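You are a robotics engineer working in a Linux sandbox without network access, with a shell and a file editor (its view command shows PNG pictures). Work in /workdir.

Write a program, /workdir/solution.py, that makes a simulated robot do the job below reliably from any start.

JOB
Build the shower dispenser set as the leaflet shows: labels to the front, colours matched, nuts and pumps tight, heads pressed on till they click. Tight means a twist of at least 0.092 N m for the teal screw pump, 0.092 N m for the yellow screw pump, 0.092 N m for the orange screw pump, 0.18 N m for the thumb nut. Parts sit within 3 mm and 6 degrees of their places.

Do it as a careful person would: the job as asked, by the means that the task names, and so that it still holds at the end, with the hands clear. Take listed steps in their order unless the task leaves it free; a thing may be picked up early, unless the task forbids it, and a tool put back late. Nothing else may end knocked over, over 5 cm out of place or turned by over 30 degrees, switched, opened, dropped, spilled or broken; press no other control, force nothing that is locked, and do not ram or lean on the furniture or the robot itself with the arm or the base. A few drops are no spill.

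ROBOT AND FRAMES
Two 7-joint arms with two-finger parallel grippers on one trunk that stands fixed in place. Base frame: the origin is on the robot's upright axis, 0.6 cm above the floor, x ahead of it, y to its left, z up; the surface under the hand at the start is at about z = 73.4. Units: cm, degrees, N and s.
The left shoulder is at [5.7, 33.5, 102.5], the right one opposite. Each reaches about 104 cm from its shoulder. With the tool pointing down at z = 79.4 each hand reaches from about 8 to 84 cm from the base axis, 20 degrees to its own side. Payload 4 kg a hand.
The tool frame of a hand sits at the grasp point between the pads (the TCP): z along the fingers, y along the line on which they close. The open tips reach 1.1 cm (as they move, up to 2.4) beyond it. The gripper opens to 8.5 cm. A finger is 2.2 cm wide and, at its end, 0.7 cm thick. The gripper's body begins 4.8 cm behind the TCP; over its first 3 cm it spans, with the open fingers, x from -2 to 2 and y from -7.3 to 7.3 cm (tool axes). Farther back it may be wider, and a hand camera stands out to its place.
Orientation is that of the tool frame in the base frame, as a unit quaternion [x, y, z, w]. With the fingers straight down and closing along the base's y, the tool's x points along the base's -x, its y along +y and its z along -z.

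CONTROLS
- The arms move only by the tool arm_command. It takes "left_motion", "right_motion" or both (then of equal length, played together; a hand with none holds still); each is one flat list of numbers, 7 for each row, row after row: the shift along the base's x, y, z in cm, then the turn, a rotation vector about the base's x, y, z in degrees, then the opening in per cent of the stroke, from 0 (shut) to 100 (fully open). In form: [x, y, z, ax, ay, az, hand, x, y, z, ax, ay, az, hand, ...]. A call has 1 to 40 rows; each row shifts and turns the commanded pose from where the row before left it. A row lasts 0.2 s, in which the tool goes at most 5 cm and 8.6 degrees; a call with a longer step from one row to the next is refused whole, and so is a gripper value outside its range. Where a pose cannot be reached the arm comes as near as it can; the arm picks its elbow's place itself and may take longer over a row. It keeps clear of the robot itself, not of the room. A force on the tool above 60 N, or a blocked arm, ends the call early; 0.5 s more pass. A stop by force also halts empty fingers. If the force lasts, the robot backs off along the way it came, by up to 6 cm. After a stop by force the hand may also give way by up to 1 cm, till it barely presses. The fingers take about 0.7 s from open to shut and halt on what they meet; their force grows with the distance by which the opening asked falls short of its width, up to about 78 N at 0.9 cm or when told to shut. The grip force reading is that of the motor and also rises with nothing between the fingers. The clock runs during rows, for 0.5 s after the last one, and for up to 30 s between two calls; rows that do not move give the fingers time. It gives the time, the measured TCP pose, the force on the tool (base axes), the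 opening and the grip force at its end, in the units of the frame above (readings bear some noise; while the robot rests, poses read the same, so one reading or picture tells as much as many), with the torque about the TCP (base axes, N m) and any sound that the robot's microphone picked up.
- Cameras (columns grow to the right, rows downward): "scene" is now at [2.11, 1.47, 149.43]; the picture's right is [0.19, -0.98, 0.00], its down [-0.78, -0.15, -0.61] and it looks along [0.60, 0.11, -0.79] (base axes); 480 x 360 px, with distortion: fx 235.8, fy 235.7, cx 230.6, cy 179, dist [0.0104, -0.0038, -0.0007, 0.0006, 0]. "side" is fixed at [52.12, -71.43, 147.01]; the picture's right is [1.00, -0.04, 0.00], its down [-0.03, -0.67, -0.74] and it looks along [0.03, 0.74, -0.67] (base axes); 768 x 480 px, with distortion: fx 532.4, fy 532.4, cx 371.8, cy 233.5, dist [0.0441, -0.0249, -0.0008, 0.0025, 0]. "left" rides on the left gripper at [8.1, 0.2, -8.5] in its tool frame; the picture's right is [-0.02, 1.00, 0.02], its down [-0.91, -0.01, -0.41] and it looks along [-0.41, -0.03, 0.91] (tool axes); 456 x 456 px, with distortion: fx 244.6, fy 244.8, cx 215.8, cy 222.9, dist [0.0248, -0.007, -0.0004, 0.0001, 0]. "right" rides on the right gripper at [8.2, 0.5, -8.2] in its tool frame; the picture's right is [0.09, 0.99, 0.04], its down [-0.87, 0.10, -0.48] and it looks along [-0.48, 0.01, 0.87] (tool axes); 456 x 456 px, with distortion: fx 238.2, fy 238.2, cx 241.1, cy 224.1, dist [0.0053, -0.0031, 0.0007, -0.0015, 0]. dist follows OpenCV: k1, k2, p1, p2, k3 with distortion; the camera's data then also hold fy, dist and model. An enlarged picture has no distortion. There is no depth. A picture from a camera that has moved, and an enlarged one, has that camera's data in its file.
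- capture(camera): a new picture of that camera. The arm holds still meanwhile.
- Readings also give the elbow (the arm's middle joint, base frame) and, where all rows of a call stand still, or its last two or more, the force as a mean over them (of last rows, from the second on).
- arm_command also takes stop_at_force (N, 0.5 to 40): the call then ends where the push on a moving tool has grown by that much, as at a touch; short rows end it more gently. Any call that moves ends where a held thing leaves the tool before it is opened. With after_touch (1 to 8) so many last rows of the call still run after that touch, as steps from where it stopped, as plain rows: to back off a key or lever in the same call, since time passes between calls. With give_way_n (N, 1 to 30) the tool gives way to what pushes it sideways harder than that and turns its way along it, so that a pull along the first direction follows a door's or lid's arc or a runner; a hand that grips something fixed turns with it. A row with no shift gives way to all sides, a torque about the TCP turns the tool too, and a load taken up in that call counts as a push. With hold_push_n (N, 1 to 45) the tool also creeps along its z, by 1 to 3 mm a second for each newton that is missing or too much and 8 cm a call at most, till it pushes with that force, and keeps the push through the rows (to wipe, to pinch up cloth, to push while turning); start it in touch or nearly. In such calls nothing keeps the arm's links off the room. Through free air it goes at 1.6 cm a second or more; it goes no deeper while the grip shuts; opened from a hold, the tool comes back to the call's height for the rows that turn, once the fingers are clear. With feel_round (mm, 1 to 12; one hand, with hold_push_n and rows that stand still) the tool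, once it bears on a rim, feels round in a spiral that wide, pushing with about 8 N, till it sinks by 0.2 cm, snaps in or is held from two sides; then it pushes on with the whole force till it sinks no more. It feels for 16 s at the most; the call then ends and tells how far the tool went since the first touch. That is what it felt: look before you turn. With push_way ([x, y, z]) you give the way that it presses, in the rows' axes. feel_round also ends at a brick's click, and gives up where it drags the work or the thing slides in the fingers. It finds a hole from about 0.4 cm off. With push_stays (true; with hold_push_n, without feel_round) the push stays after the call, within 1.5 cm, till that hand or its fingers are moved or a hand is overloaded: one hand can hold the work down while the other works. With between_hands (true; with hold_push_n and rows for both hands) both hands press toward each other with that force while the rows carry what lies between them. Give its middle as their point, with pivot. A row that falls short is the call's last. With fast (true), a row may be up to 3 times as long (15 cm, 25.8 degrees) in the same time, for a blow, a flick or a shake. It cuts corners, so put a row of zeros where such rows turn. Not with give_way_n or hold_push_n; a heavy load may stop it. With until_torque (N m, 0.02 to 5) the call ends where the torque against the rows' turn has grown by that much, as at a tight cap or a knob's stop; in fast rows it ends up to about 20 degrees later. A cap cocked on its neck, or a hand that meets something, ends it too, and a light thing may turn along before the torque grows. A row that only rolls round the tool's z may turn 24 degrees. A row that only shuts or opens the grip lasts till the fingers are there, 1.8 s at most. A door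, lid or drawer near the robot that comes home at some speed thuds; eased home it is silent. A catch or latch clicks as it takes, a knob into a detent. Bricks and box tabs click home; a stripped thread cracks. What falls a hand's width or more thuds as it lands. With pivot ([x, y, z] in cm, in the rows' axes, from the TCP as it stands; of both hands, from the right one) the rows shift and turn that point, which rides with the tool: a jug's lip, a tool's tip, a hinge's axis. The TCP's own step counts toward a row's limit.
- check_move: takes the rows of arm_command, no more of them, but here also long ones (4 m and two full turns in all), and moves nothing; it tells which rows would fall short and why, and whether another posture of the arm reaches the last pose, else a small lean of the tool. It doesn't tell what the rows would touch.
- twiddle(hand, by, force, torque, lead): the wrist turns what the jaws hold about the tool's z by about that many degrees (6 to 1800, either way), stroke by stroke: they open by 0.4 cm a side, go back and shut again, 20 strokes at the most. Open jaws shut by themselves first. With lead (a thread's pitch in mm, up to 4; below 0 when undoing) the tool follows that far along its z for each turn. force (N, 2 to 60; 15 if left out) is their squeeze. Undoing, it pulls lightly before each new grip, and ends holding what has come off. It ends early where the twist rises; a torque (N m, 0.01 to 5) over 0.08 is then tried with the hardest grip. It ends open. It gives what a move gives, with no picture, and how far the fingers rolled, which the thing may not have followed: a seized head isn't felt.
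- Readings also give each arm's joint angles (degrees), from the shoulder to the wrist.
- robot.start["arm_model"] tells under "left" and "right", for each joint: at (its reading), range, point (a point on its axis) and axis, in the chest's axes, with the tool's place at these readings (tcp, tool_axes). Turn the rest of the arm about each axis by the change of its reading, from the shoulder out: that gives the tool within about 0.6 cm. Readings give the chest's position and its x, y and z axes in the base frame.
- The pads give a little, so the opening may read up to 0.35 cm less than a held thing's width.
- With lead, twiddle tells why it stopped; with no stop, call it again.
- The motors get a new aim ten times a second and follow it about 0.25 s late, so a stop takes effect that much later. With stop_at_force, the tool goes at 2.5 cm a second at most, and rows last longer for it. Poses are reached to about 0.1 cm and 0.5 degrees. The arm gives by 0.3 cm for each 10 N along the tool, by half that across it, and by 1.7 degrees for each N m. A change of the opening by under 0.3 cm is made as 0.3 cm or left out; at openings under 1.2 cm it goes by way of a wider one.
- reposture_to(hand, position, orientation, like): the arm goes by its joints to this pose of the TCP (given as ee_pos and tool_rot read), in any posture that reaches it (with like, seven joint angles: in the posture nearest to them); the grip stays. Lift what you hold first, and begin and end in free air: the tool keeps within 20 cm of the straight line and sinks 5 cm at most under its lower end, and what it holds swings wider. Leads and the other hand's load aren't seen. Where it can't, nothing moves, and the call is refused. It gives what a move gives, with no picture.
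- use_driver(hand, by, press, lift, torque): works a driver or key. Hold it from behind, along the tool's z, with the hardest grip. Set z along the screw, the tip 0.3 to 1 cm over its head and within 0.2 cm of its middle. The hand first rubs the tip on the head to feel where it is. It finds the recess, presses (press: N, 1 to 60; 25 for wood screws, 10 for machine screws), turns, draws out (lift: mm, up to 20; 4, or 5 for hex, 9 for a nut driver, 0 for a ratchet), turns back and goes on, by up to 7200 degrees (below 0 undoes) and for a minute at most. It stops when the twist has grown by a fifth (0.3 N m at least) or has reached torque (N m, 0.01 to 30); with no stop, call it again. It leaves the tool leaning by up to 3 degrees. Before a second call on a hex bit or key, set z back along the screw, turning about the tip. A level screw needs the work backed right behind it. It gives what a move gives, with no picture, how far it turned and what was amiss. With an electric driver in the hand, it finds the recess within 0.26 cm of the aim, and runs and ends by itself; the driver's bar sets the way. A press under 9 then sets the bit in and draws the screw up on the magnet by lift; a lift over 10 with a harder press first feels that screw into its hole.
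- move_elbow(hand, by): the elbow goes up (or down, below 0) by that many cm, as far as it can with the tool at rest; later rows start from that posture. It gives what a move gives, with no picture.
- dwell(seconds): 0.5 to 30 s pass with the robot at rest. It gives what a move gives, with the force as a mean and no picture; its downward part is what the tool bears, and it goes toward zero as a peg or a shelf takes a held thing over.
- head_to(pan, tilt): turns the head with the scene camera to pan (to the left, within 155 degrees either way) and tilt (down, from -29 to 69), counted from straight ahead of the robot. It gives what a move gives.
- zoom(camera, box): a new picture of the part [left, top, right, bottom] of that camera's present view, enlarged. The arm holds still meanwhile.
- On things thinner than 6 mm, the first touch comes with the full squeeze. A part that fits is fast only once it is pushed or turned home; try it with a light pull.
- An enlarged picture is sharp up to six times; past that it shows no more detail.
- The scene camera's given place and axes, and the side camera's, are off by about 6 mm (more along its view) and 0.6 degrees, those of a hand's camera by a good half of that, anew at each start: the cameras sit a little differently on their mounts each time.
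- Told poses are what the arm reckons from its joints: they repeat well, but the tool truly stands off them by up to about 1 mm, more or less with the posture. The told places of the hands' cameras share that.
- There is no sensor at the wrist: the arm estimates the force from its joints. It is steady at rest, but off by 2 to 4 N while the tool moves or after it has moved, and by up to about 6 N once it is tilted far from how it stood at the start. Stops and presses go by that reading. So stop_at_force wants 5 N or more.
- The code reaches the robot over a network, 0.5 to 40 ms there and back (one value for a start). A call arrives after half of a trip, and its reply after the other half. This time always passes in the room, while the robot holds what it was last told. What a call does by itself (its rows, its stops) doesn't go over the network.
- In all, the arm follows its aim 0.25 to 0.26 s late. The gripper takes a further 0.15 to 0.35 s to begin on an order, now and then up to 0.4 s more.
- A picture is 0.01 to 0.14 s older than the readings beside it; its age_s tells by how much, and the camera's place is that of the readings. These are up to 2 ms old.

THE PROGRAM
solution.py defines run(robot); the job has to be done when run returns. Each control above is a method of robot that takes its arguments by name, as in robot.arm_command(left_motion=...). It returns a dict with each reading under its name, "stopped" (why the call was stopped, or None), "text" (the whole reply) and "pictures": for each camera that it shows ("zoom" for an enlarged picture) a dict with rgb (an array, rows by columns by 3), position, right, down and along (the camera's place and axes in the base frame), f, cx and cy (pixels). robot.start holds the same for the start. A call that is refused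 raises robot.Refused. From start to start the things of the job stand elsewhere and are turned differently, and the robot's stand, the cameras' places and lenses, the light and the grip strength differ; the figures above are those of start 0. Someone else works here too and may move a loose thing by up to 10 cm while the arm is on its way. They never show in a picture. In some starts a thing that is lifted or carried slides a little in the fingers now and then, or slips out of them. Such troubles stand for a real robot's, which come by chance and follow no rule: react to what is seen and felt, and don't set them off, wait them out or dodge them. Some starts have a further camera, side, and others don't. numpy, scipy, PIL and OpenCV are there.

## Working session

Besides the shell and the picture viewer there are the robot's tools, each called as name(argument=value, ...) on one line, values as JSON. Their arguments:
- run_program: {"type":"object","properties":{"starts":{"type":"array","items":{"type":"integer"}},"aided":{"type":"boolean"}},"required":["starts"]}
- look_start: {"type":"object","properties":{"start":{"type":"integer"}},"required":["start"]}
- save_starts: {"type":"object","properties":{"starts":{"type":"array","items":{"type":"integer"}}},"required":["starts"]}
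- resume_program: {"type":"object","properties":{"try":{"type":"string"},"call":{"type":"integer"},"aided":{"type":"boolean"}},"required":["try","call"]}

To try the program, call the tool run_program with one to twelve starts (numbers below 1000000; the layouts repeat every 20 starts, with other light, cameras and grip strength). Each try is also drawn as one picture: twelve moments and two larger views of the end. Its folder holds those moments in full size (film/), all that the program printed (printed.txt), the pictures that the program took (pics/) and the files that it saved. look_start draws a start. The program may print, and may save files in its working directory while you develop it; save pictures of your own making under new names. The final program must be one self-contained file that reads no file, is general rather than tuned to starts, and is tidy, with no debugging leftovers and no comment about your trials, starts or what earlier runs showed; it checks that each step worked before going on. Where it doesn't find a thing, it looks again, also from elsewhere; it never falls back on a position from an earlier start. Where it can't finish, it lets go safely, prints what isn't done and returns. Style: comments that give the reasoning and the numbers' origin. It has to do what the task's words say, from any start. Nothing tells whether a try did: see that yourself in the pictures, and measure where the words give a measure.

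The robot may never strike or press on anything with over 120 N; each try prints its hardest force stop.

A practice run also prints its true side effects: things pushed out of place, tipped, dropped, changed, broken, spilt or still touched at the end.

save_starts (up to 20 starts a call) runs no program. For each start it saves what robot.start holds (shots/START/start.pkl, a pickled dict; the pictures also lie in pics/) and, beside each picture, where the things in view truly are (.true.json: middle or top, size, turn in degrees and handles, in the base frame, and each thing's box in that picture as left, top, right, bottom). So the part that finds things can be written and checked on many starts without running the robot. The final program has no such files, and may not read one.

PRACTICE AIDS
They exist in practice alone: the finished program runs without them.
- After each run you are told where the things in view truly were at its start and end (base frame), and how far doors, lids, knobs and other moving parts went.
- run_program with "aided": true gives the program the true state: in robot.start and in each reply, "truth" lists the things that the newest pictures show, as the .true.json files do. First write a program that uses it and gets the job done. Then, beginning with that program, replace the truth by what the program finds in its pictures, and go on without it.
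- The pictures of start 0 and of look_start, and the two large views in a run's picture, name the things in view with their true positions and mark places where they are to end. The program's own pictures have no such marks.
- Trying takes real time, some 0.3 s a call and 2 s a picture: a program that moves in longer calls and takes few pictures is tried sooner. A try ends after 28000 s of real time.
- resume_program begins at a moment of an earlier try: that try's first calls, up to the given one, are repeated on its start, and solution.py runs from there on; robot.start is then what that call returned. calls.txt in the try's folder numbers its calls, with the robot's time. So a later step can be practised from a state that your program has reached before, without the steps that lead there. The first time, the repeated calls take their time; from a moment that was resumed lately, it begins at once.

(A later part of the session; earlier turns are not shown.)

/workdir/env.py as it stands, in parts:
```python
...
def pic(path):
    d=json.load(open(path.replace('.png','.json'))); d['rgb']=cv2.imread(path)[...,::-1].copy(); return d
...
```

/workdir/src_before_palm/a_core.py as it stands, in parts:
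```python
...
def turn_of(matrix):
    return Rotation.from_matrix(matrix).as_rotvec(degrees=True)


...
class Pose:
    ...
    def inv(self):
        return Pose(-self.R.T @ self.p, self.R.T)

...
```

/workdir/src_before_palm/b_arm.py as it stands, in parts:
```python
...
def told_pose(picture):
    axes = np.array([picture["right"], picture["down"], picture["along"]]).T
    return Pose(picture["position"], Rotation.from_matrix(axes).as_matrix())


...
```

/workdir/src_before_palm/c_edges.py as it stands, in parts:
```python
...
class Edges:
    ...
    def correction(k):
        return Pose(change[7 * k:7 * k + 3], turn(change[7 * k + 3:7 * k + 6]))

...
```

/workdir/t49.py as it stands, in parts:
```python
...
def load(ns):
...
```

View /workdir/pics/m.png

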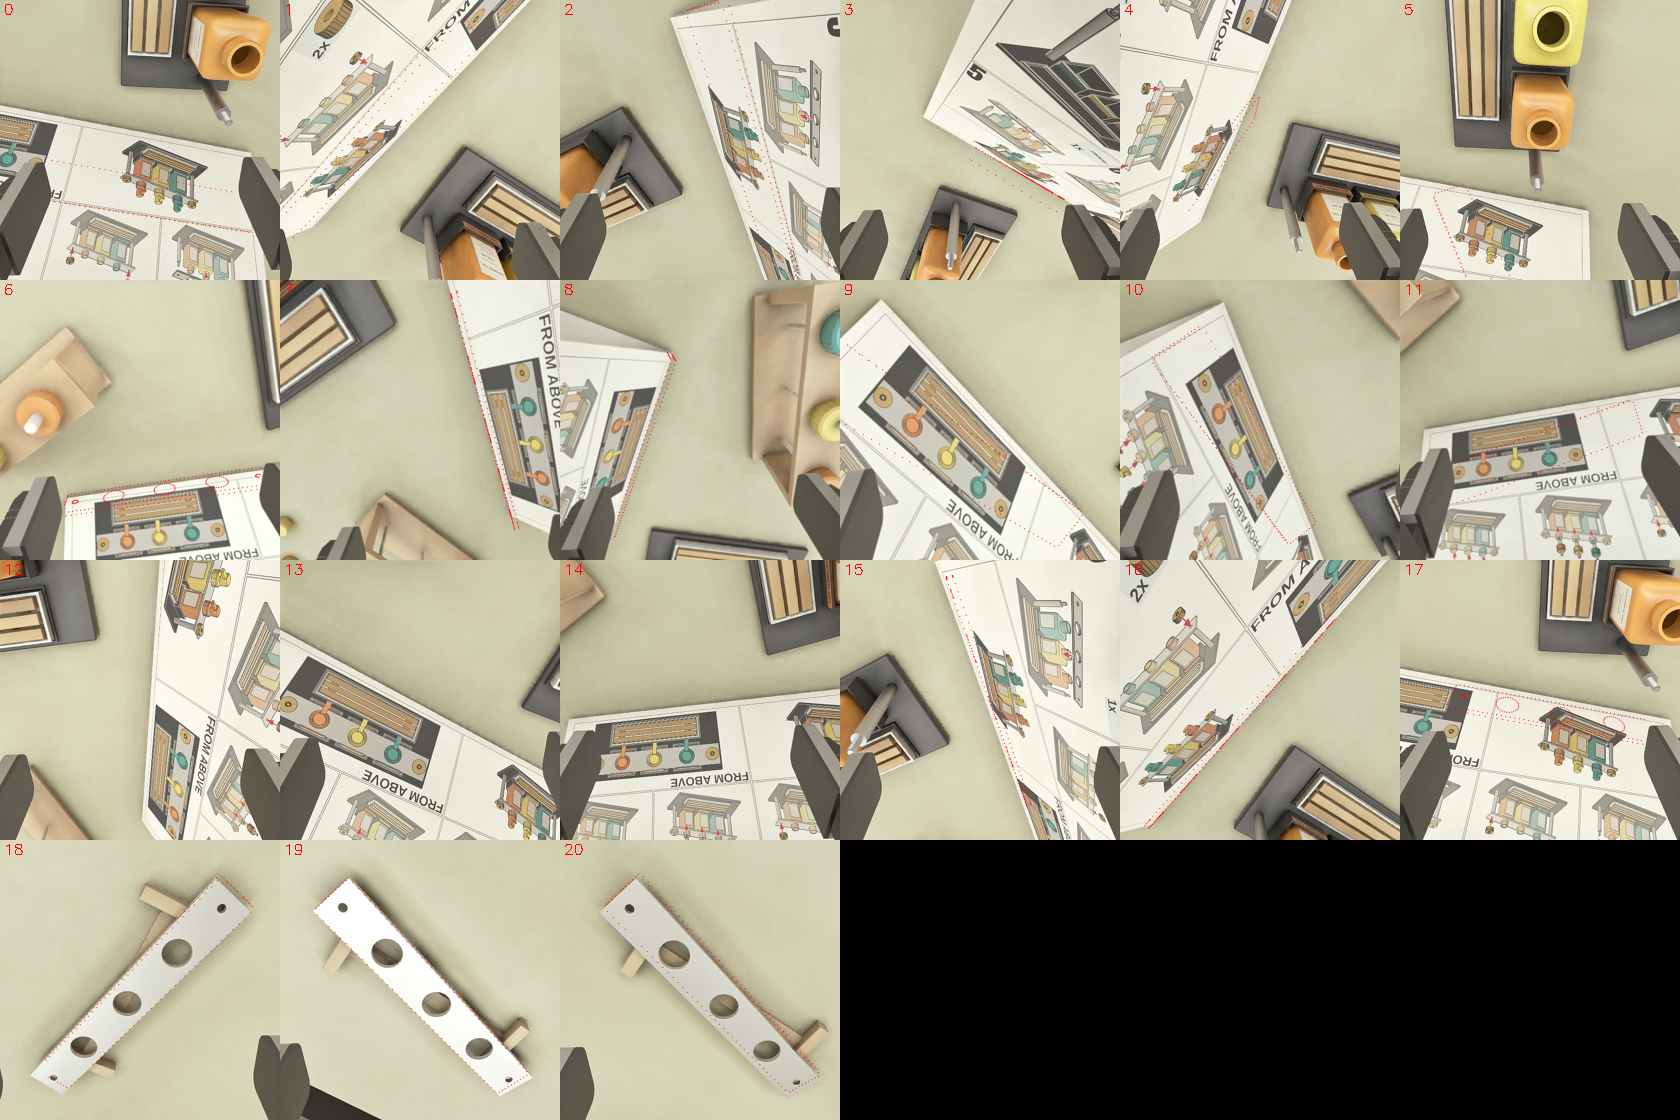

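```bash
cd /workdir && cat > /tmp/t.py <<'EOF'
from t49 import *
job,part,views,region,seat=load((345,347,349))
for n in (236,258,286,324,345,347,349):
    told=told_pose(pic(f'{d}/pics/{n:03d}_zoom.png')); print(n,[(a.side,round(float((told@a.told_mount.inv()).tilt),2),(told@a.told_mount.inv()).p.round(2)) for a in job.arms])
print([(turn_of(a.correction.R),a.correction.p) for a in job.arms],job.bench.table)
EOF
PYTHONPATH=. python /tmp/t.py; sed -n '1,150p' src/c_edges.py
```

```text
# ---------------------------------------------------------------- edge models

class Shape:
    """A thing in its own frame: points on its edges, and solids that hide what lies behind them."""

    def __init__(self, core=None, halo=None):
        self.core, self.halo = core, halo       # points that show the thing's own colour, and points that must not
        self.samples = np.zeros((0, 11))        # place, direction, outward way, rounding, weight
        self.boxes, self.drums = [], []

    def _add(self, places, ways, weight, rounding=0.0, outward=(0, 0, 0)):
        count = len(places)
        for side in {rounding, -rounding}:
            columns = [places, np.broadcast_to(ways, (count, 3)), np.broadcast_to(outward, (count, 3)),
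                       np.full((count, 1), side), np.full((count, 1), weight)]
            self.samples = np.vstack([self.samples, np.hstack(columns)])

    def line(self, a, b, count, weight=1.0, rounding=0.0, outward=(0, 0, 0)):
        """A straight edge. With a rounding, a to b is the axis of a rod whose outline is meant."""
        a, b = np.array(a, float), np.array(b, float)
        places = a + np.outer((np.arange(count) + 0.7) / (count + 0.4), b - a)
        self._add(places, unit(b - a), weight, rounding, unit(np.array(outward, float)))

    def frame(self, half_x, half_y, z, counts, at=(0, 0), weight=1.0, rounding=0.0, facing=1):
        """Four level edges; rounded ones belong to the top (facing 1) or the foot (-1) of a block."""
        half_x, half_y, z = half_x - rounding, half_y - rounding, z - facing * rounding
        x, y = at
        for s in (-1, 1):
            self.line((x - half_x, y + s * half_y, z), (x + half_x, y + s * half_y, z), counts[0],
                      weight, rounding, (0, s, facing))
            self.line((x + s * half_x, y - half_y, z), (x + s * half_x, y + half_y, z), counts[1],
                      weight, rounding, (s, 0, facing))

    def ring(self, radius, z, count, at=(0, 0), weight=1.0):
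        angles = 2 * np.pi * np.arange(count) / count
        spokes = np.stack([np.cos(angles), np.sin(angles), 0 * angles], 1)
        self._add(spokes * radius + [*at, z], np.cross(UP, spokes), weight)

    def box(self, half_x, half_y, foot, top, at=(0, 0)):
        self.boxes.append(np.array([[at[0] - half_x, at[1] - half_y, foot], [at[0] + half_x, at[1] + half_y, top]]))

    def drum(self, radius, foot, top, count, at=(0, 0), weight=1.0):
        """An upright cylinder: a solid, and its two flanks as edges."""
        self.drums.append((np.array(at, float), radius, foot, top))
        self.line((*at, foot), (*at, top), count, weight, radius)

    def holding(self, other, place):
        """This shape with another one added at a place."""
        shape = Shape(self.core, self.halo)
        shape.samples = np.vstack([self.samples, other.samples + np.pad(place, (0, 8))])
        shape.boxes = self.boxes + [box + place for box in other.boxes]
        shape.drums = self.drums + [(at + place[:2], radius, foot + place[2], top + place[2])
                                    for at, radius, foot, top in other.drums]
        return shape

    def hides(self, points, eye, swell=-0.03):
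        """Which points have one of the solids, grown by `swell`, between them and the eye."""
        ray = eye - points
        ray[np.abs(ray) < 1e-9] = 1e-9
        hidden = np.zeros(len(points), bool)

        def crosses(low, high):
            a, b = (low - swell - points) / ray, (high + swell - points) / ray
            return np.maximum(np.minimum(a, b).max(1), 0) < np.minimum(np.maximum(a, b).min(1), 1)

        if not (self.boxes or self.drums) or not crosses(*self.corners[[0, -1]]).any():
            return hidden
        for low, high in self.boxes:
            hidden |= crosses(low, high)
        for at, radius, foot, top in self.drums:
            off, flat = points[:, :2] - at, (ray[:, :2] ** 2).sum(1)
            nearest = -(off * ray[:, :2]).sum(1) / flat
            half = np.sqrt(np.maximum(nearest ** 2 - ((off ** 2).sum(1) - (radius + swell) ** 2) / flat, 0))
            a, b = (foot - swell - points[:, 2]) / ray[:, 2], (top + swell - points[:, 2]) / ray[:, 2]
            enter = np.maximum(np.maximum(nearest - half, np.minimum(a, b)), 0)
            hidden |= enter < np.minimum(np.minimum(nearest + half, np.maximum(a, b)), 1)
        return hidden

    def distance(self, points):
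        """From each point to the nearest solid, below 0 inside one."""
        if len(points) > 3000:      # many are taken in halves, to spare memory
            return np.concatenate([self.distance(half) for half in np.array_split(points, 2)])
        beyond = [np.maximum(low - points, points - high) for low, high in self.boxes]
        beyond += [np.stack([norm(points[:, :2] - at) - radius, foot - points[:, 2], points[:, 2] - top], 1)
                   for at, radius, foot, top in self.drums]
        beyond = np.array(beyond)
        return (norm(np.maximum(beyond, 0)) + np.minimum(beyond.max(2), 0)).min(0)

    def corners(self):
        """The corners of the box round all solids."""
        ends = np.vstack(self.boxes + [[[*(at - radius), foot], [*(at + radius), top]]
                                       for at, radius, foot, top in self.drums])
        return np.array(list(itertools.product(*zip(ends.min(0), ends.max(0)))))

    def outline(self, eye):
        """Places, directions and weights of the edges as seen from the eye; hidden ones weigh nothing."""
        places, ways, outward = self.samples[:, 0:3], self.samples[:, 3:6], self.samples[:, 6:9]
        rounding, weights = self.samples[:, 9:10], self.samples[:, 10]
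        offset = rounding * unit(np.cross(ways, eye - places))
        outermost = (offset * outward).sum(1) >= 0.7 * norm(offset) * norm(outward)
        places = places + offset
        return places, ways, weights * (outermost & ~self.hides(places, eye))


class Body:
    """A shape at a pose and a size."""

    def __init__(self, shape, pose, size=1.0):
        self.shape, self.pose, self.size = shape, pose, size

    def __call__(self, points):
        return self.pose(np.asarray(points, float) * self.size)

    def local(self, points):
        return self.pose.inv()(points) / self.size

    def at(self, pose):
        return Body(self.shape, pose, self.size)

    @property
    def corners(self):
        return self(self.shape.corners)

    def distance(self, points):
        return self.shape.distance(self.local(points)) * self.size

    @property
    def middle(self):
        return self(self.shape.core.mean(0))

    @property
    def foot(self):
        """The height of its lowest point."""
        edges = self.shape.samples
        level = norm((edges[:, 3:6] @ self.pose.R.T)[:, :2])
        return (self(edges[:, :3])[:, 2] - self.size * abs(edges[:, 9]) * level).min()

    def around(self, margin):
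        """Points that enclose it with this much to spare."""
        return np.vstack([self.corners + margin * way for way in np.vstack([np.eye(3), -np.eye(3)])])

    def put_on(self, z):
        return self.at(self.pose.raised(z - self.foot))

    def hides(self, points, eye, swell):
        return self.shape.hides(self.local(points), self.local(eye), swell)
Traceback (most recent call last):
  File "/tmp/t.py", line 1, in <module>
    from t49 import *
  File "/workdir/t49.py", line 1, in <module>
    from env import *
  File "/workdir/env.py", line 3, in <module>
    exec(compile(open(_f).read(),_f,'exec'))
    ~~~~^^^^^^^^^^^^^^^^^^^^^^^^^^^^^^^^^^^^
  File "/workdir/src/a_core.py", line 27, in <module>
    import cv2
ModuleNotFoundError: No module named 'cv2'
```

```bash
cd /workdir && ls && wc -l src/*.py && cat mk && cat ed.py
```

```text
cols.pkl
dev
ed.py
env.py
final_048.py
fits.py
lg
lg2
lowers.py
mk
mont.py
pics
replay.py
replay2.py
runs
sb
sc.py
shots
solution.py
src
src_before_palm
src_before_press
start0
t10.py
t11.py
t12.py
t13.py
t14.py
t15.py
t16.py
t17.py
t18.py
t19.py
t2.py
t20.py
t21.py
t22.py
t23.py
t24.py
t25.py
t26.py
t27.py
t28.py
t29.py
t3.py
t30.py
t31.py
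t32.py
t33.py
t34.py
t35.py
t36.py
t37.py
t38.py
t39.py
t4.py
t40.py
t41.py
t42.py
t43.py
t44.py
t45.py
t46.py
t47.py
t48.py
t49.py
t5.py
t6.py
t7.py
t8.py
t9.py
tt.py
   158 src/a_core.py
   311 src/b_arm.py
   399 src/c_edges.py
   247 src/d_shapes.py
   124 src/e_find.py
   426 src/f_plan.py
   416 src/g_look.py
   458 src/h_job.py
  2539 total
#!/bin/sh
cd /workdir; if [ -z "$1" ]; then cat src/*.py > solution.py; else cat src/*.py dev/common.py dev/aid.py dev/log.py dev/$1.py > solution.py; fi; python -c "import solution"
def sub(path,*pairs):
    path='/workdir/'+path
    s=open(path).read()
    for a,b in zip(pairs[::2],pairs[1::2]):
        assert s.count(a)==1,(path,a,s.count(a))
        s=s.replace(a,b)
    open(path,'w').write(s)
def between(path,a,b,new):
    path='/workdir/'+path
    s=open(path).read()
    assert s.count(a)==1,(path,a,s.count(a))
    i=s.index(a); j=s.index(b,i+1) if b else len(s)
    open(path,'w').write(s[:i]+new+s[j:])
```

```bash
cd /workdir && cat src/g_look.py
```

```text
# ---------------------------------------------------------------- looking about

COLOURS = ("teal", "yellow", "orange")
AREA = ((20, 105), (-55, 80))       # in x and y: all of the table ahead that an arm can come near


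def sliding(kind, pose, shift, degrees, sink=0.0):
    """The doubt about a thing at rest: it can only have slid and turned, but the bar may lie askew on its rest."""
    askew, turns = kind is BAR, bool(kind.period or upset(pose))
    return [shift, shift, max(sink, 0.3 * askew), 3 * askew, 3 * askew, degrees * turns, 0]


def oddness(kind, pose):
    """What to take off the score of a fit in this pose.

    A flat part's plain underside fits the outline of an upright one too, so it has to fit clearly better.
    A pump cannot stand on its stem.
    """
    if kind.lies is FLIPS:
        return 0.04 * upset(pose)
    return float(kind is PUMP and upset(pose) == 2)


def plainest(kind, pose):
    """Of the poses in which the thing looks the same, the one that is nearest to one of its lies."""
    if kind in (NUT, BAR) and pose.tilt > 90:
        pose = pose @ Pose(R=turn((180, 0, 0)))
    spins = range(0, 360 if upset(pose) == 1 else 1, kind.period or 1)
    return max((pose @ upright((0, 0, 0), spin) for spin in spins), key=lambda spun: spun.R[2, 1])


class Lookout:
    """Moves the cameras about and keeps the bench up to date."""

    def __init__(self, robot):
        self.link = Link(robot)
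        self.arms = [Arm(self.link, side) for side in ("left", "right")]

        def coloured(name, kind):
            return [Thing(f"{colour} {name}", kind, colour) for colour in COLOURS]

        # Big things come first: what they explain in a picture can't be mistaken for a small thing.
        things = [Thing("leaflet", LEAFLET, "white"), Thing("carton", CARTON, "purple"), *coloured("flask", FLASK),
                  Thing("rack", RACK, "wood"), *coloured("pump", PUMP), Thing("bamboo grid", GRID, "wood"),
                  Thing("drip dish", DISH, "white"), Thing("lock bar", BAR, "grey"), *coloured("head", HEAD),
                  Thing("first thumb nut", NUT, "brass"), Thing("second thumb nut", NUT, "brass"),
                  Thing("rest", REST, "wood")]
        self.things = {thing.name: thing for thing in things}
        self.bench = Bench(self.arms, things)
        self.doubtful = set()       # things that need a close look before they are touched
        self.order = None           # the colours from left to right
        self.pad_views = {}
        self.pans = [10, -5, 25]    # of the head: the next is taken when the stand is not seen at the first

    def cruise(self, arm, pose):
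        """Go to the pose by a free way; gently, with a load."""
        if arm.load is None and arm.wound_up:
            arm.unwind(self.bench.table + 37)       # it may sink by 5 cm, and the leaflet is 28 cm high
        arm.move(*self.bench.route(arm, pose), step=ROW_CM if arm.load is None else 2.0)

    def park(self, arm):
        if norm(arm.pose.p - arm.rest.p) > 2:
            self.cruise(arm, arm.rest)

    def park_both(self):
        try:
            for arm in self.arms:
                self.park(arm)
        except Setback:     # the second may be in the way of the first
            for arm in reversed(self.arms):
                self.park(arm)

    def travel(self, arm, pose):
        """Go to the pose with the other arm out of the way."""
        self.park(self.bench.other(arm))
        self.cruise(arm, pose)

    def calibrate(self, arm):
        """Find where the hand's camera really sits, from how it sees the finger pads."""
        arm.grip(STROKE)
        # The pads are dark: they stand out best over the table, but something dark may lie behind them.
        for pose in (arm.pose, arm.rest, tool_pose((45, 40 * arm.sign, 104), 90 * arm.sign)):
            if norm(pose.p - arm.pose.p) > 1:
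                self.travel(arm, pose)
            width = arm.width
            round_pad = lattice((-1.7, 1.7), (-0.7, 1.3), (-4.3, 0.5)) + [0, width / 2, tip_reach(width)]
            views = [arm.photo(arm.pose(round_pad * [1, side, 1])) for side in (-1, 1)]
            views = [view.within(view.tool) for view in views]
            pads, share = align(Body(pads_shape(width), Pose()), views, [0.8] * 6 + [0])
            if share > 0.65:
                self.pad_views[arm] = views
                return arm.correct_camera(pads.pose.inv(), views)
        raise Setback(f"the {arm.side} camera does not see its fingers")

    def view_of(self, arm, body, points=None):
        """A picture of the hand's camera, with all that may hide the body in it."""
        view = arm.photo(points)
        view.screens = [*self.bench.bodies(body), Body(hand_shape(view.width), view.tool)]
        if arm.load is not None and body is not arm.load:
            view.screens.append(arm.load.at(view.tool @ arm.load.pose))
        return view

    def tell_colours(self, views):
        """Work out the paints of views from one camera, against the table as they show it."""
        x, y, width, depth = cv2.boundingRect(self.bench.top)
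        spots = lattice(range(x, x + width), range(y, y + depth), [self.bench.table])
        spots = spots[self.bench.inside_top(spots) > -3]
        if sum(view.shows(spots).sum() for view in views) < 20:
            across = range(8, min(views[0].rgb.shape[:2]), 16)
            spots = views[0].on_level(list(itertools.product(across, across)), self.bench.table)
        table_rgb = median_colour(views, spots)
        for view in views:
            view.paints = Paints(view.rgb, table_rgb)

    def viewpoints(self, point, offsets, arms=None):
        """Pairs of an arm and a clear tool pose from which its camera sees the point, so many cm to the side."""
        height = self.bench.table + HEADROOM + TIPS
        for offset, arm, yaw in itertools.product(offsets, arms or self.arms, range(0, 360, 20)):
            pose = tool_pose(point + (arm.mount.p[0] - offset) * heading(yaw), yaw).at_height(height)
            if arm.can_reach(pose) and self.bench.clearance([pose], STROKE)[0] > 3:
                yield arm, pose

    def go_round(self, point, offsets, side, arms=None, body=None):
        """Take a hand's camera to three viewpoints far apart, one of them near `side`; yields the arm at each.

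        If a body is given, nothing else is to hide it from there.
        """
        options = list(self.viewpoints(point, offsets, arms)) or list(self.viewpoints(point, (22, 28), arms))
        if not options:
            raise Setback("neither arm can come near enough to look")
        if body is not None:
            core = body(body.shape.core)
            seen = [self.bench.in_sight(core, pose(arm.mount.p), body).mean() for arm, pose in options]
            options = [option for option, share in zip(options, seen) if share >= 0.8 * max(seen)]
        arm = max(self.arms, key=lambda arm: sum(other is arm for other, _ in options))
        poses = [pose for other, pose in options if other is arm]
        eyes = np.array([pose(arm.mount.p) for pose in poses])
        chosen = [np.argmin(norm(eyes - side))]
        for _ in range(2):
            chosen.append(np.argmax(np.min([norm(eyes - eyes[k]) for k in chosen], 0)))
        for k in sorted(chosen, key=lambda k: arm.roll(poses[k]), reverse=bool(arm.roll_now > 180)):
            self.travel(arm, poses[k])
            if arm.opening < STROKE:
                arm.grip(STROKE)
            yield arm

    def overview(self):
        """The whole table from the head, put together from six enlarged pictures."""
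        self.park_both()
        self.link.call("head_to", pan=self.pans[0], tilt=52)
        size = np.array(self.link.robot.start["pictures"]["scene"]["rgb"].shape[1::-1]) - 1.0
        pictures = [enlarge(self.link, "scene", size * (x, y), 0.17 * size)
                    for y in (0.335, 0.665) for x in (0.171, 0.5, 0.829)]
        view = mosaic([View(picture, told_pose(picture)) for picture in pictures])
        mostly_bare = lattice(range(45, 80, 2), range(-25, 50, 2), [self.bench.table])
        view.paints = Paints(view.rgb, median_colour([view], mostly_bare))
        return view

    def locate(self, thing, body, span, views, doubt, area=AREA, perch=0.0):
        """Fits of the body, with their scores, at the few places where it is likeliest to be."""
        feet = functools.partial(self.bench.feet, area, perch, but=thing.body)
        guesses = likeliest(level_guesses(body, span, thing.paint, views, feet), 15 // len(views), thing.kind.period)
        return [rated(body.at(pose), views, doubt, thing.paint) for pose in guesses]

    def locate_lying(self, thing, views, fallen, area=AREA):
        """The same for a loose thing, either as it is laid out or in all the ways in which it may have fallen."""
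        kind, fits = thing.kind, []
        size = 1.0 if kind is CARTON else self.bench.stand.size
        for lie in ((0, 0, 0),) * (kind is not PUMP or not fallen) + kind.lies * fallen:
            body = Body(kind.shape, Pose(R=turn(lie)), size)
            doubt = sliding(kind, body.pose, 1.3, 12, 0.2 * (len(views) > 1))
            fits += self.locate(thing, body, 360 if upset(body.pose) == 1 else kind.period, views, doubt,
                                area, None if fallen and kind is not CARTON else size * kind.perch)
        return [(body, score - oddness(kind, body.pose)) for body, score in fits]

    def measure_stand(self):
        """Fit the stand from close by with both hands' cameras, and those to it. Returns the views.

        That also gives the table's height and the size of the whole set.
        """
        stand = self.bench.stand
        by_arm = {arm: [self.view_of(arm, stand, stand.around(1.5)) for offsets in ((17, 12), (2, 6))
                        for _ in self.go_round(stand.pose.p, offsets, stand([0, -20, 30]), [arm])]
                  for arm in self.arms if any(self.viewpoints(stand.pose.p, [6], [arm]))}
        views = sum(by_arm.values(), [])
        # The head's camera is 0.6 cm and 0.6 degrees off, and the table's height up to 1 cm.
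        stand, share = align(stand, views, [1.8, 1.8, 1.3, 0, 0, 4, 0.06]) if views else (stand, 0)
        if share < 0.3:
            raise Setback("the stand is not where the head's camera saw it")
        self.bench.stand, corrections = adjust_cameras(stand, [(self.pad_views[arm], by_arm[arm]) for arm in by_arm])
        self.bench.table = self.bench.stand.pose.p[2]
        for arm, correction in zip(by_arm, corrections):
            arm.correct_camera(correction, self.pad_views[arm] + by_arm[arm])
        return views

    def refit_stand(self, views):
        stand, share = align(self.bench.stand, views, [1.8, 1.8, 0, 0, 0, 10, 0])
        if share < 0.3:
            raise Setback("the stand has moved")
        self.bench.stand = stand

    def survey(self):
        """Find the stand and every loose thing, or see that they are still where they were."""
        bench, leaflet, view = self.bench, self.things["leaflet"], self.overview()
        first = self.order is None
        if first:
            # The leaflet's board rises at 59 degrees and faces the robot, give or take 60 degrees.
            # It has to be known before the hands go near: nothing else stands as high as they travel.
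            board = Body(LEAFLET.shape, upright(bench.table * UP, -150) @ Pose(R=turn((59, 0, 0))), 1.07)
            leaflet.body, _ = best_of(self.locate(leaflet, board, 120, [view], [3, 3, 0, 0, 0, 8, 0.09]))
            bench.stand = Body(STAND.shape, Pose(bench.table * UP), 1.02)
        doubt = [1.5, 1.5, 0, 0, 0, 8, 0.08]
        stand, score = rated(bench.stand, [view], doubt, "black")
        if first or score < 0.35:
            elsewhere = self.locate(Thing("stand", STAND, "black"), bench.stand, 360, [view], doubt)
            stand, score = best_of([(stand, score), *elsewhere])
        if score < 0.2 or leaflet.body is None:
            self.pans.append(self.pans.pop(0))
            raise Setback("the stand or the leaflet is not in sight")
        if first:
            bench.stand = stand
            close_views = self.measure_stand()
        else:
            bench.stand = bench.stand.at(stand.pose)
            self.refit_stand([self.view_of(arm, bench.stand, bench.stand.around(1.5))
                              for arm in self.go_round(stand.pose.p, (17, 10, 2), np.zeros(3))])
        # The stand is now known well enough to correct the place of the head's camera by it.
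        seen, _ = align(bench.stand, [view], [2.5, 2.5, 1.5, 0, 0, 2, 0])
        view.pose = bench.stand.pose @ seen.pose.inv() @ view.pose
        leaflet.body, _ = align(leaflet.body.put_on(bench.table), [view], [3, 3, 0, 0, 0, 3, 0.04])
        self.take_stock(view, [thing for thing in bench.things if thing.kind not in (LEAFLET, REST)], first)
        if first:
            if bar := self.things["lock bar"].body:
                rest = Body(REST.shape, upright(bar.pose.p, bar.pose.yaw).at_height(bench.table))
                rest, _ = rated(rest, [view.behind(bench.bodies())], [1, 1, 0, 0, 0, 32, 0.07], "wood")
                self.things["rest"].body = rest
            laid_out = [body for body in bench.bodies(self.things["carton"].body) if body is not leaflet.body]
            bench.top = cv2.convexHull(np.vstack([body.corners[:, :2] for body in laid_out]).astype(np.float32))
            self.read_order(view.behind(bench.bodies(leaflet.body)), close_views)

    def take_stock(self, view, things, first):
        """Keep the things that the view shows where they were, and search it for the others."""
        for thing in things:
            if thing.body is not None:
                body, score = rated(thing.body, [view.behind(self.bench.bodies(thing.body))],
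                                    sliding(thing.kind, thing.body.pose, 0.7, 4), thing.paint)
                thing.body = body if score > 0.4 else None
        for thing in things:
            if thing.body is None:
                views, least = [view.behind(self.bench.bodies())], 0.2 if thing in self.doubtful else 0.3
                body, score = best_of(self.locate_lying(thing, views, False))
                if not first or score < 0.5 or thing.kind is CARTON:
                    self.doubtful.add(thing)
                    body, score = best_of([(body, score + 0.05), *self.locate_lying(thing, views, True)])
                thing.body = body if score > least else None

    def read_order(self, overview, stand_views):
        """The colours' order, from the leaflet's view from above, its fourth step, and the pockets' strips."""
        stand = self.bench.stand
        self.tell_colours(stand_views)
        # Where the board shows each flask in those two drawings, and where each pocket has its strip.
        printed = [[(6.15 + 3.35 * k, 5.8, 0), (13.2 + 1.47 * k, 21.9 - 0.3 * k, 0)] for k in range(3)]
        strips = [stand(lattice(x + np.linspace(-2, 2, 9), [ROW_Y - 2.65], [2.9])) for x in (-PITCH, 0, PITCH)]

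        def evidence(k, colour):
            return (painted(overview, colour, self.things["leaflet"].body(printed[k])).sum()
                    + max(painted(view.behind([stand]), colour, strips[k]).mean() for view in stand_views))

        self.order = max(itertools.permutations(COLOURS), key=lambda order: sum(map(evidence, range(3), order)))

    def refit_neighbours(self, part, views, place):
        """See exactly where the things near a place are: the fingers may have to pass close by them."""
        for thing in self.bench.things:
            if thing is not part and thing.body is not None and thing.body.distance(place[None])[0] < 8:
                own = [view.behind([screen for screen in view.screens if screen is not thing.body]) for view in views]
                body, score = rated(thing.body, own, sliding(thing.kind, thing.body.pose, 0.8, 3), thing.paint)
                if score > 0.2:
                    thing.body.pose = body.pose

    def recognise(self, part, views, region, seat):
        """The part's body as it lies in these views of a region, in any way and on any thing, and its score."""
        bench, kind = self.bench, part.kind
        area, seated = list(zip(region.min(0)[:2], region.max(0)[:2])), Body(kind.shape, seat, bench.stand.size)
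        fits = self.locate_lying(part, views, True, area)
        if kind.perch:
            fits += self.locate_lying(part, views, False, area)
        # In case it doesn't lie flat, it is also tried in any turn, where its paint is.
        axes = [*(np.arange(low, high, 0.5) for low, high in area), bench.table + np.arange(0.5, 16, 0.5)]
        cells = np.stack(np.meshgrid(*axes), -1)
        free = bench.room(cells.reshape(-1, 3), part.body).reshape(cells.shape[:3]) > 0.6
        middles = painted_spots(part.paint, views, cells, free)
        if fits and all(norm(best_of(fits)[0].middle - middle) > 1 for middle in middles):
            middles.append(best_of(fits)[0].middle)
        loose = [rated(seated.at(pose), views, [1, 1, 1, 15, 15, 15, 0], part.paint) for middle in middles
                 for pose in likeliest(tumbled_guesses(seated, kind.lies, part.paint, views, middle), 5, kind.period)]
        loose += [rated(body, views, [0.3, 0.3, 0.5, 20, 20, 20, 0], part.paint)      # it may lean on something
                  for body, _ in (best_of(fits), best_of(loose)) if body is not None]
        if loose and kind in (DISH, GRID, FLASK, BAR):      # these have much the same outline either way up: try both
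            body, height = best_of(fits + loose)[0], max(high[2] for _, high in kind.shape.boxes)
            for _ in range(4):
                body = shaken(body.at(body.pose @ Pose(body.size * height * UP, turn((0, 180, 0)))), views)
                loose.append(scored(body, views, part.paint))
        # A free fit always finds a few more edges than one that has to lie flat.
        fits += [(body, score - 0.06 - oddness(kind, body.pose)) for body, score in loose]
        if all(low < at < high for at, (low, high) in zip(seat.p, area)):
            fits.append(rated(seated, views, [0.4, 0.4, 1, 6, 6, 6, 0], part.paint))

        def rests(body):
            """Whether it lies on something, rather than in it or in the air."""
            edges = body.shape.samples
            gaps = np.minimum(bench.room(body(edges[:, :3]), part.body), body(edges[:, :3])[:, 2] - bench.table)
            # The models of the rack and of the seats have no holes.
            sunk = gaps.min() < -0.5 and kind is not PUMP and norm(body.pose.p - seat.p) > 2
            return not sunk and (gaps - abs(edges[:, 9])).min() < 0.5 + kind.perch

        return best_of(fit for fit in fits if rests(fit[0]))

    def inspect(self, part, region, seat):
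        """Look at a region from three sides. Returns the part's body there, or None, and its score."""
        place = np.r_[region.mean(0)[:2], self.bench.table]
        if not any(self.viewpoints(place, [22])):
            return None, 0.0
        views = [self.view_of(arm, part.body, region)
                 for arm in self.go_round(place, (16, 11, 6), np.zeros(3), body=part.body)]
        self.tell_colours(views)
        self.refit_neighbours(part, views, region.mean(0))
        body, score = self.recognise(part, views, region, seat)
        if score <= 0.2:
            return None, 0.0
        return body.at(plainest(part.kind, body.pose)).put_on(max(body.foot, self.bench.table)), score

    def find(self, part, last_seen, seat):
        """Make sure how the part lies: look where it is believed to be, where it was last, then all over the table.

        A hand's camera takes in a square of 26 cm at a time; what it finds there is confirmed in enlarged pictures.
        """
        x, y, width, depth = cv2.boundingRect(self.bench.top)
        spots = lattice(range(x + 6, x + width + 6, 22), range(y, y + depth + 11, 22), [self.bench.table])
        last_seen, sightings = np.r_[last_seen[:2], self.bench.table], []
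        for spot in (None, last_seen, *spots[np.argsort(norm(spots - last_seen))]):
            if spot is not None:
                part.body, _ = self.inspect(part, spot + lattice((-13, 13), (-13, 13), [0]), seat)
            if part.body is not None:
                sightings.append(self.inspect(part, part.body.around(3), seat))
            part.body, (body, score) = None, best_of(sightings)
            if score > 0.33:        # a weaker fit counts only once the rest of the table has shown nothing better
                break
        if score < 0.28:
            raise Setback("it is nowhere to be seen")
        part.body = body
        self.doubtful.discard(part)

    def faces_shown(self, flask, eye, shows):
        """For the front of a flask and the faces on from it: points on a label's upper half, points just above it,
        and how well they show.
        """
        for k in range(4):
            face = flask.at(flask.pose @ upright((0, 0, 0), 90 * k))
            on, above = (face(lattice(np.linspace(-1.1, 1.1, 5), [-2.21], heights))
                         for heights in (np.linspace(5.6, 7.2, 5), (7.9, 8.2)))
            facing = face.pose.R[:, 1] @ unit(on.mean(0) - eye)
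            on, above = on[shows(on)], above[shows(above)]
            # The gloss hides the colour at flat angles.
            yield on, above, facing * (facing > 0.22 and len(on) >= 10 and len(above) >= 3)

    def label_votes(self, part, view):
        """For each face of a flask: above 0 if the view shows the white label on it, below 0 if the flask's colour."""
        self.tell_colours([view])

        def paleness(on, above):
            there, own = (view.paints.tint(view.project(points)) for points in (on, above))
            # A bare face has over 0.8 of the tint that it has higher up, a label under 0.6.
            return np.clip((0.7 * own - there) @ own / 0.015, -1, 1)

        return np.array([facing and facing * paleness(on, above)
                         for on, above, facing in self.faces_shown(part.body, view.pose.p, view.shows)])

    def read_label(self, part):
        """Look round a flask till its label's face is known, and make that its front. Returns whether that worked."""
        votes, options = np.zeros(4), list(self.viewpoints(part.body.pose.p, (12, 19, 26)))

        def gain(option):
            """How well a viewpoint shows the faces that are still in question; a near one is a little better."""
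            arm, pose = option
            eye = pose(arm.mount.p)
            faces = self.faces_shown(part.body, eye, lambda points: self.bench.in_sight(points, eye, part.body))
            shown = np.minimum([facing for _, _, facing in faces], 0.4)
            return shown @ (votes > -0.15) * (1 - norm(pose.p - arm.pose.p) / 600)

        for _ in range(4):
            if not options or gain(best := max(options, key=gain)) == 0:
                break
            options.remove(best)
            arm, pose = best
            self.travel(arm, pose)
            arm.grip(STROKE)
            votes += self.label_votes(part, self.look(arm, part, 1.5, 10))
            # Either the label is seen, or three bare faces are.
            if votes.max() > 0.15 or (np.sort(votes)[2] < -0.15 and votes.max() >= 0):
                part.body = part.body.at(part.body.pose @ upright((0, 0, 0), 90 * votes.argmax()))
                return True
        return False

    def look(self, arm, part, shift, degrees, sink=0.0):
        """See that the part is about where it was, and where exactly."""
        region = part.body.around(shift)
        if part.kind is PUMP and not upset(part.body.pose):
            region[:, 2] = np.maximum(region[:, 2], part.body.pose.p[2])      # its tube is out of sight
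        view = self.view_of(arm, part.body, region)
        body, share = align(part.body, [view], sliding(part.kind, part.body.pose, shift, degrees, sink))
        part.body = body if share > 0.38 else None
        if part.body is None:
            raise Setback("it is no longer where it was")
        return view
```

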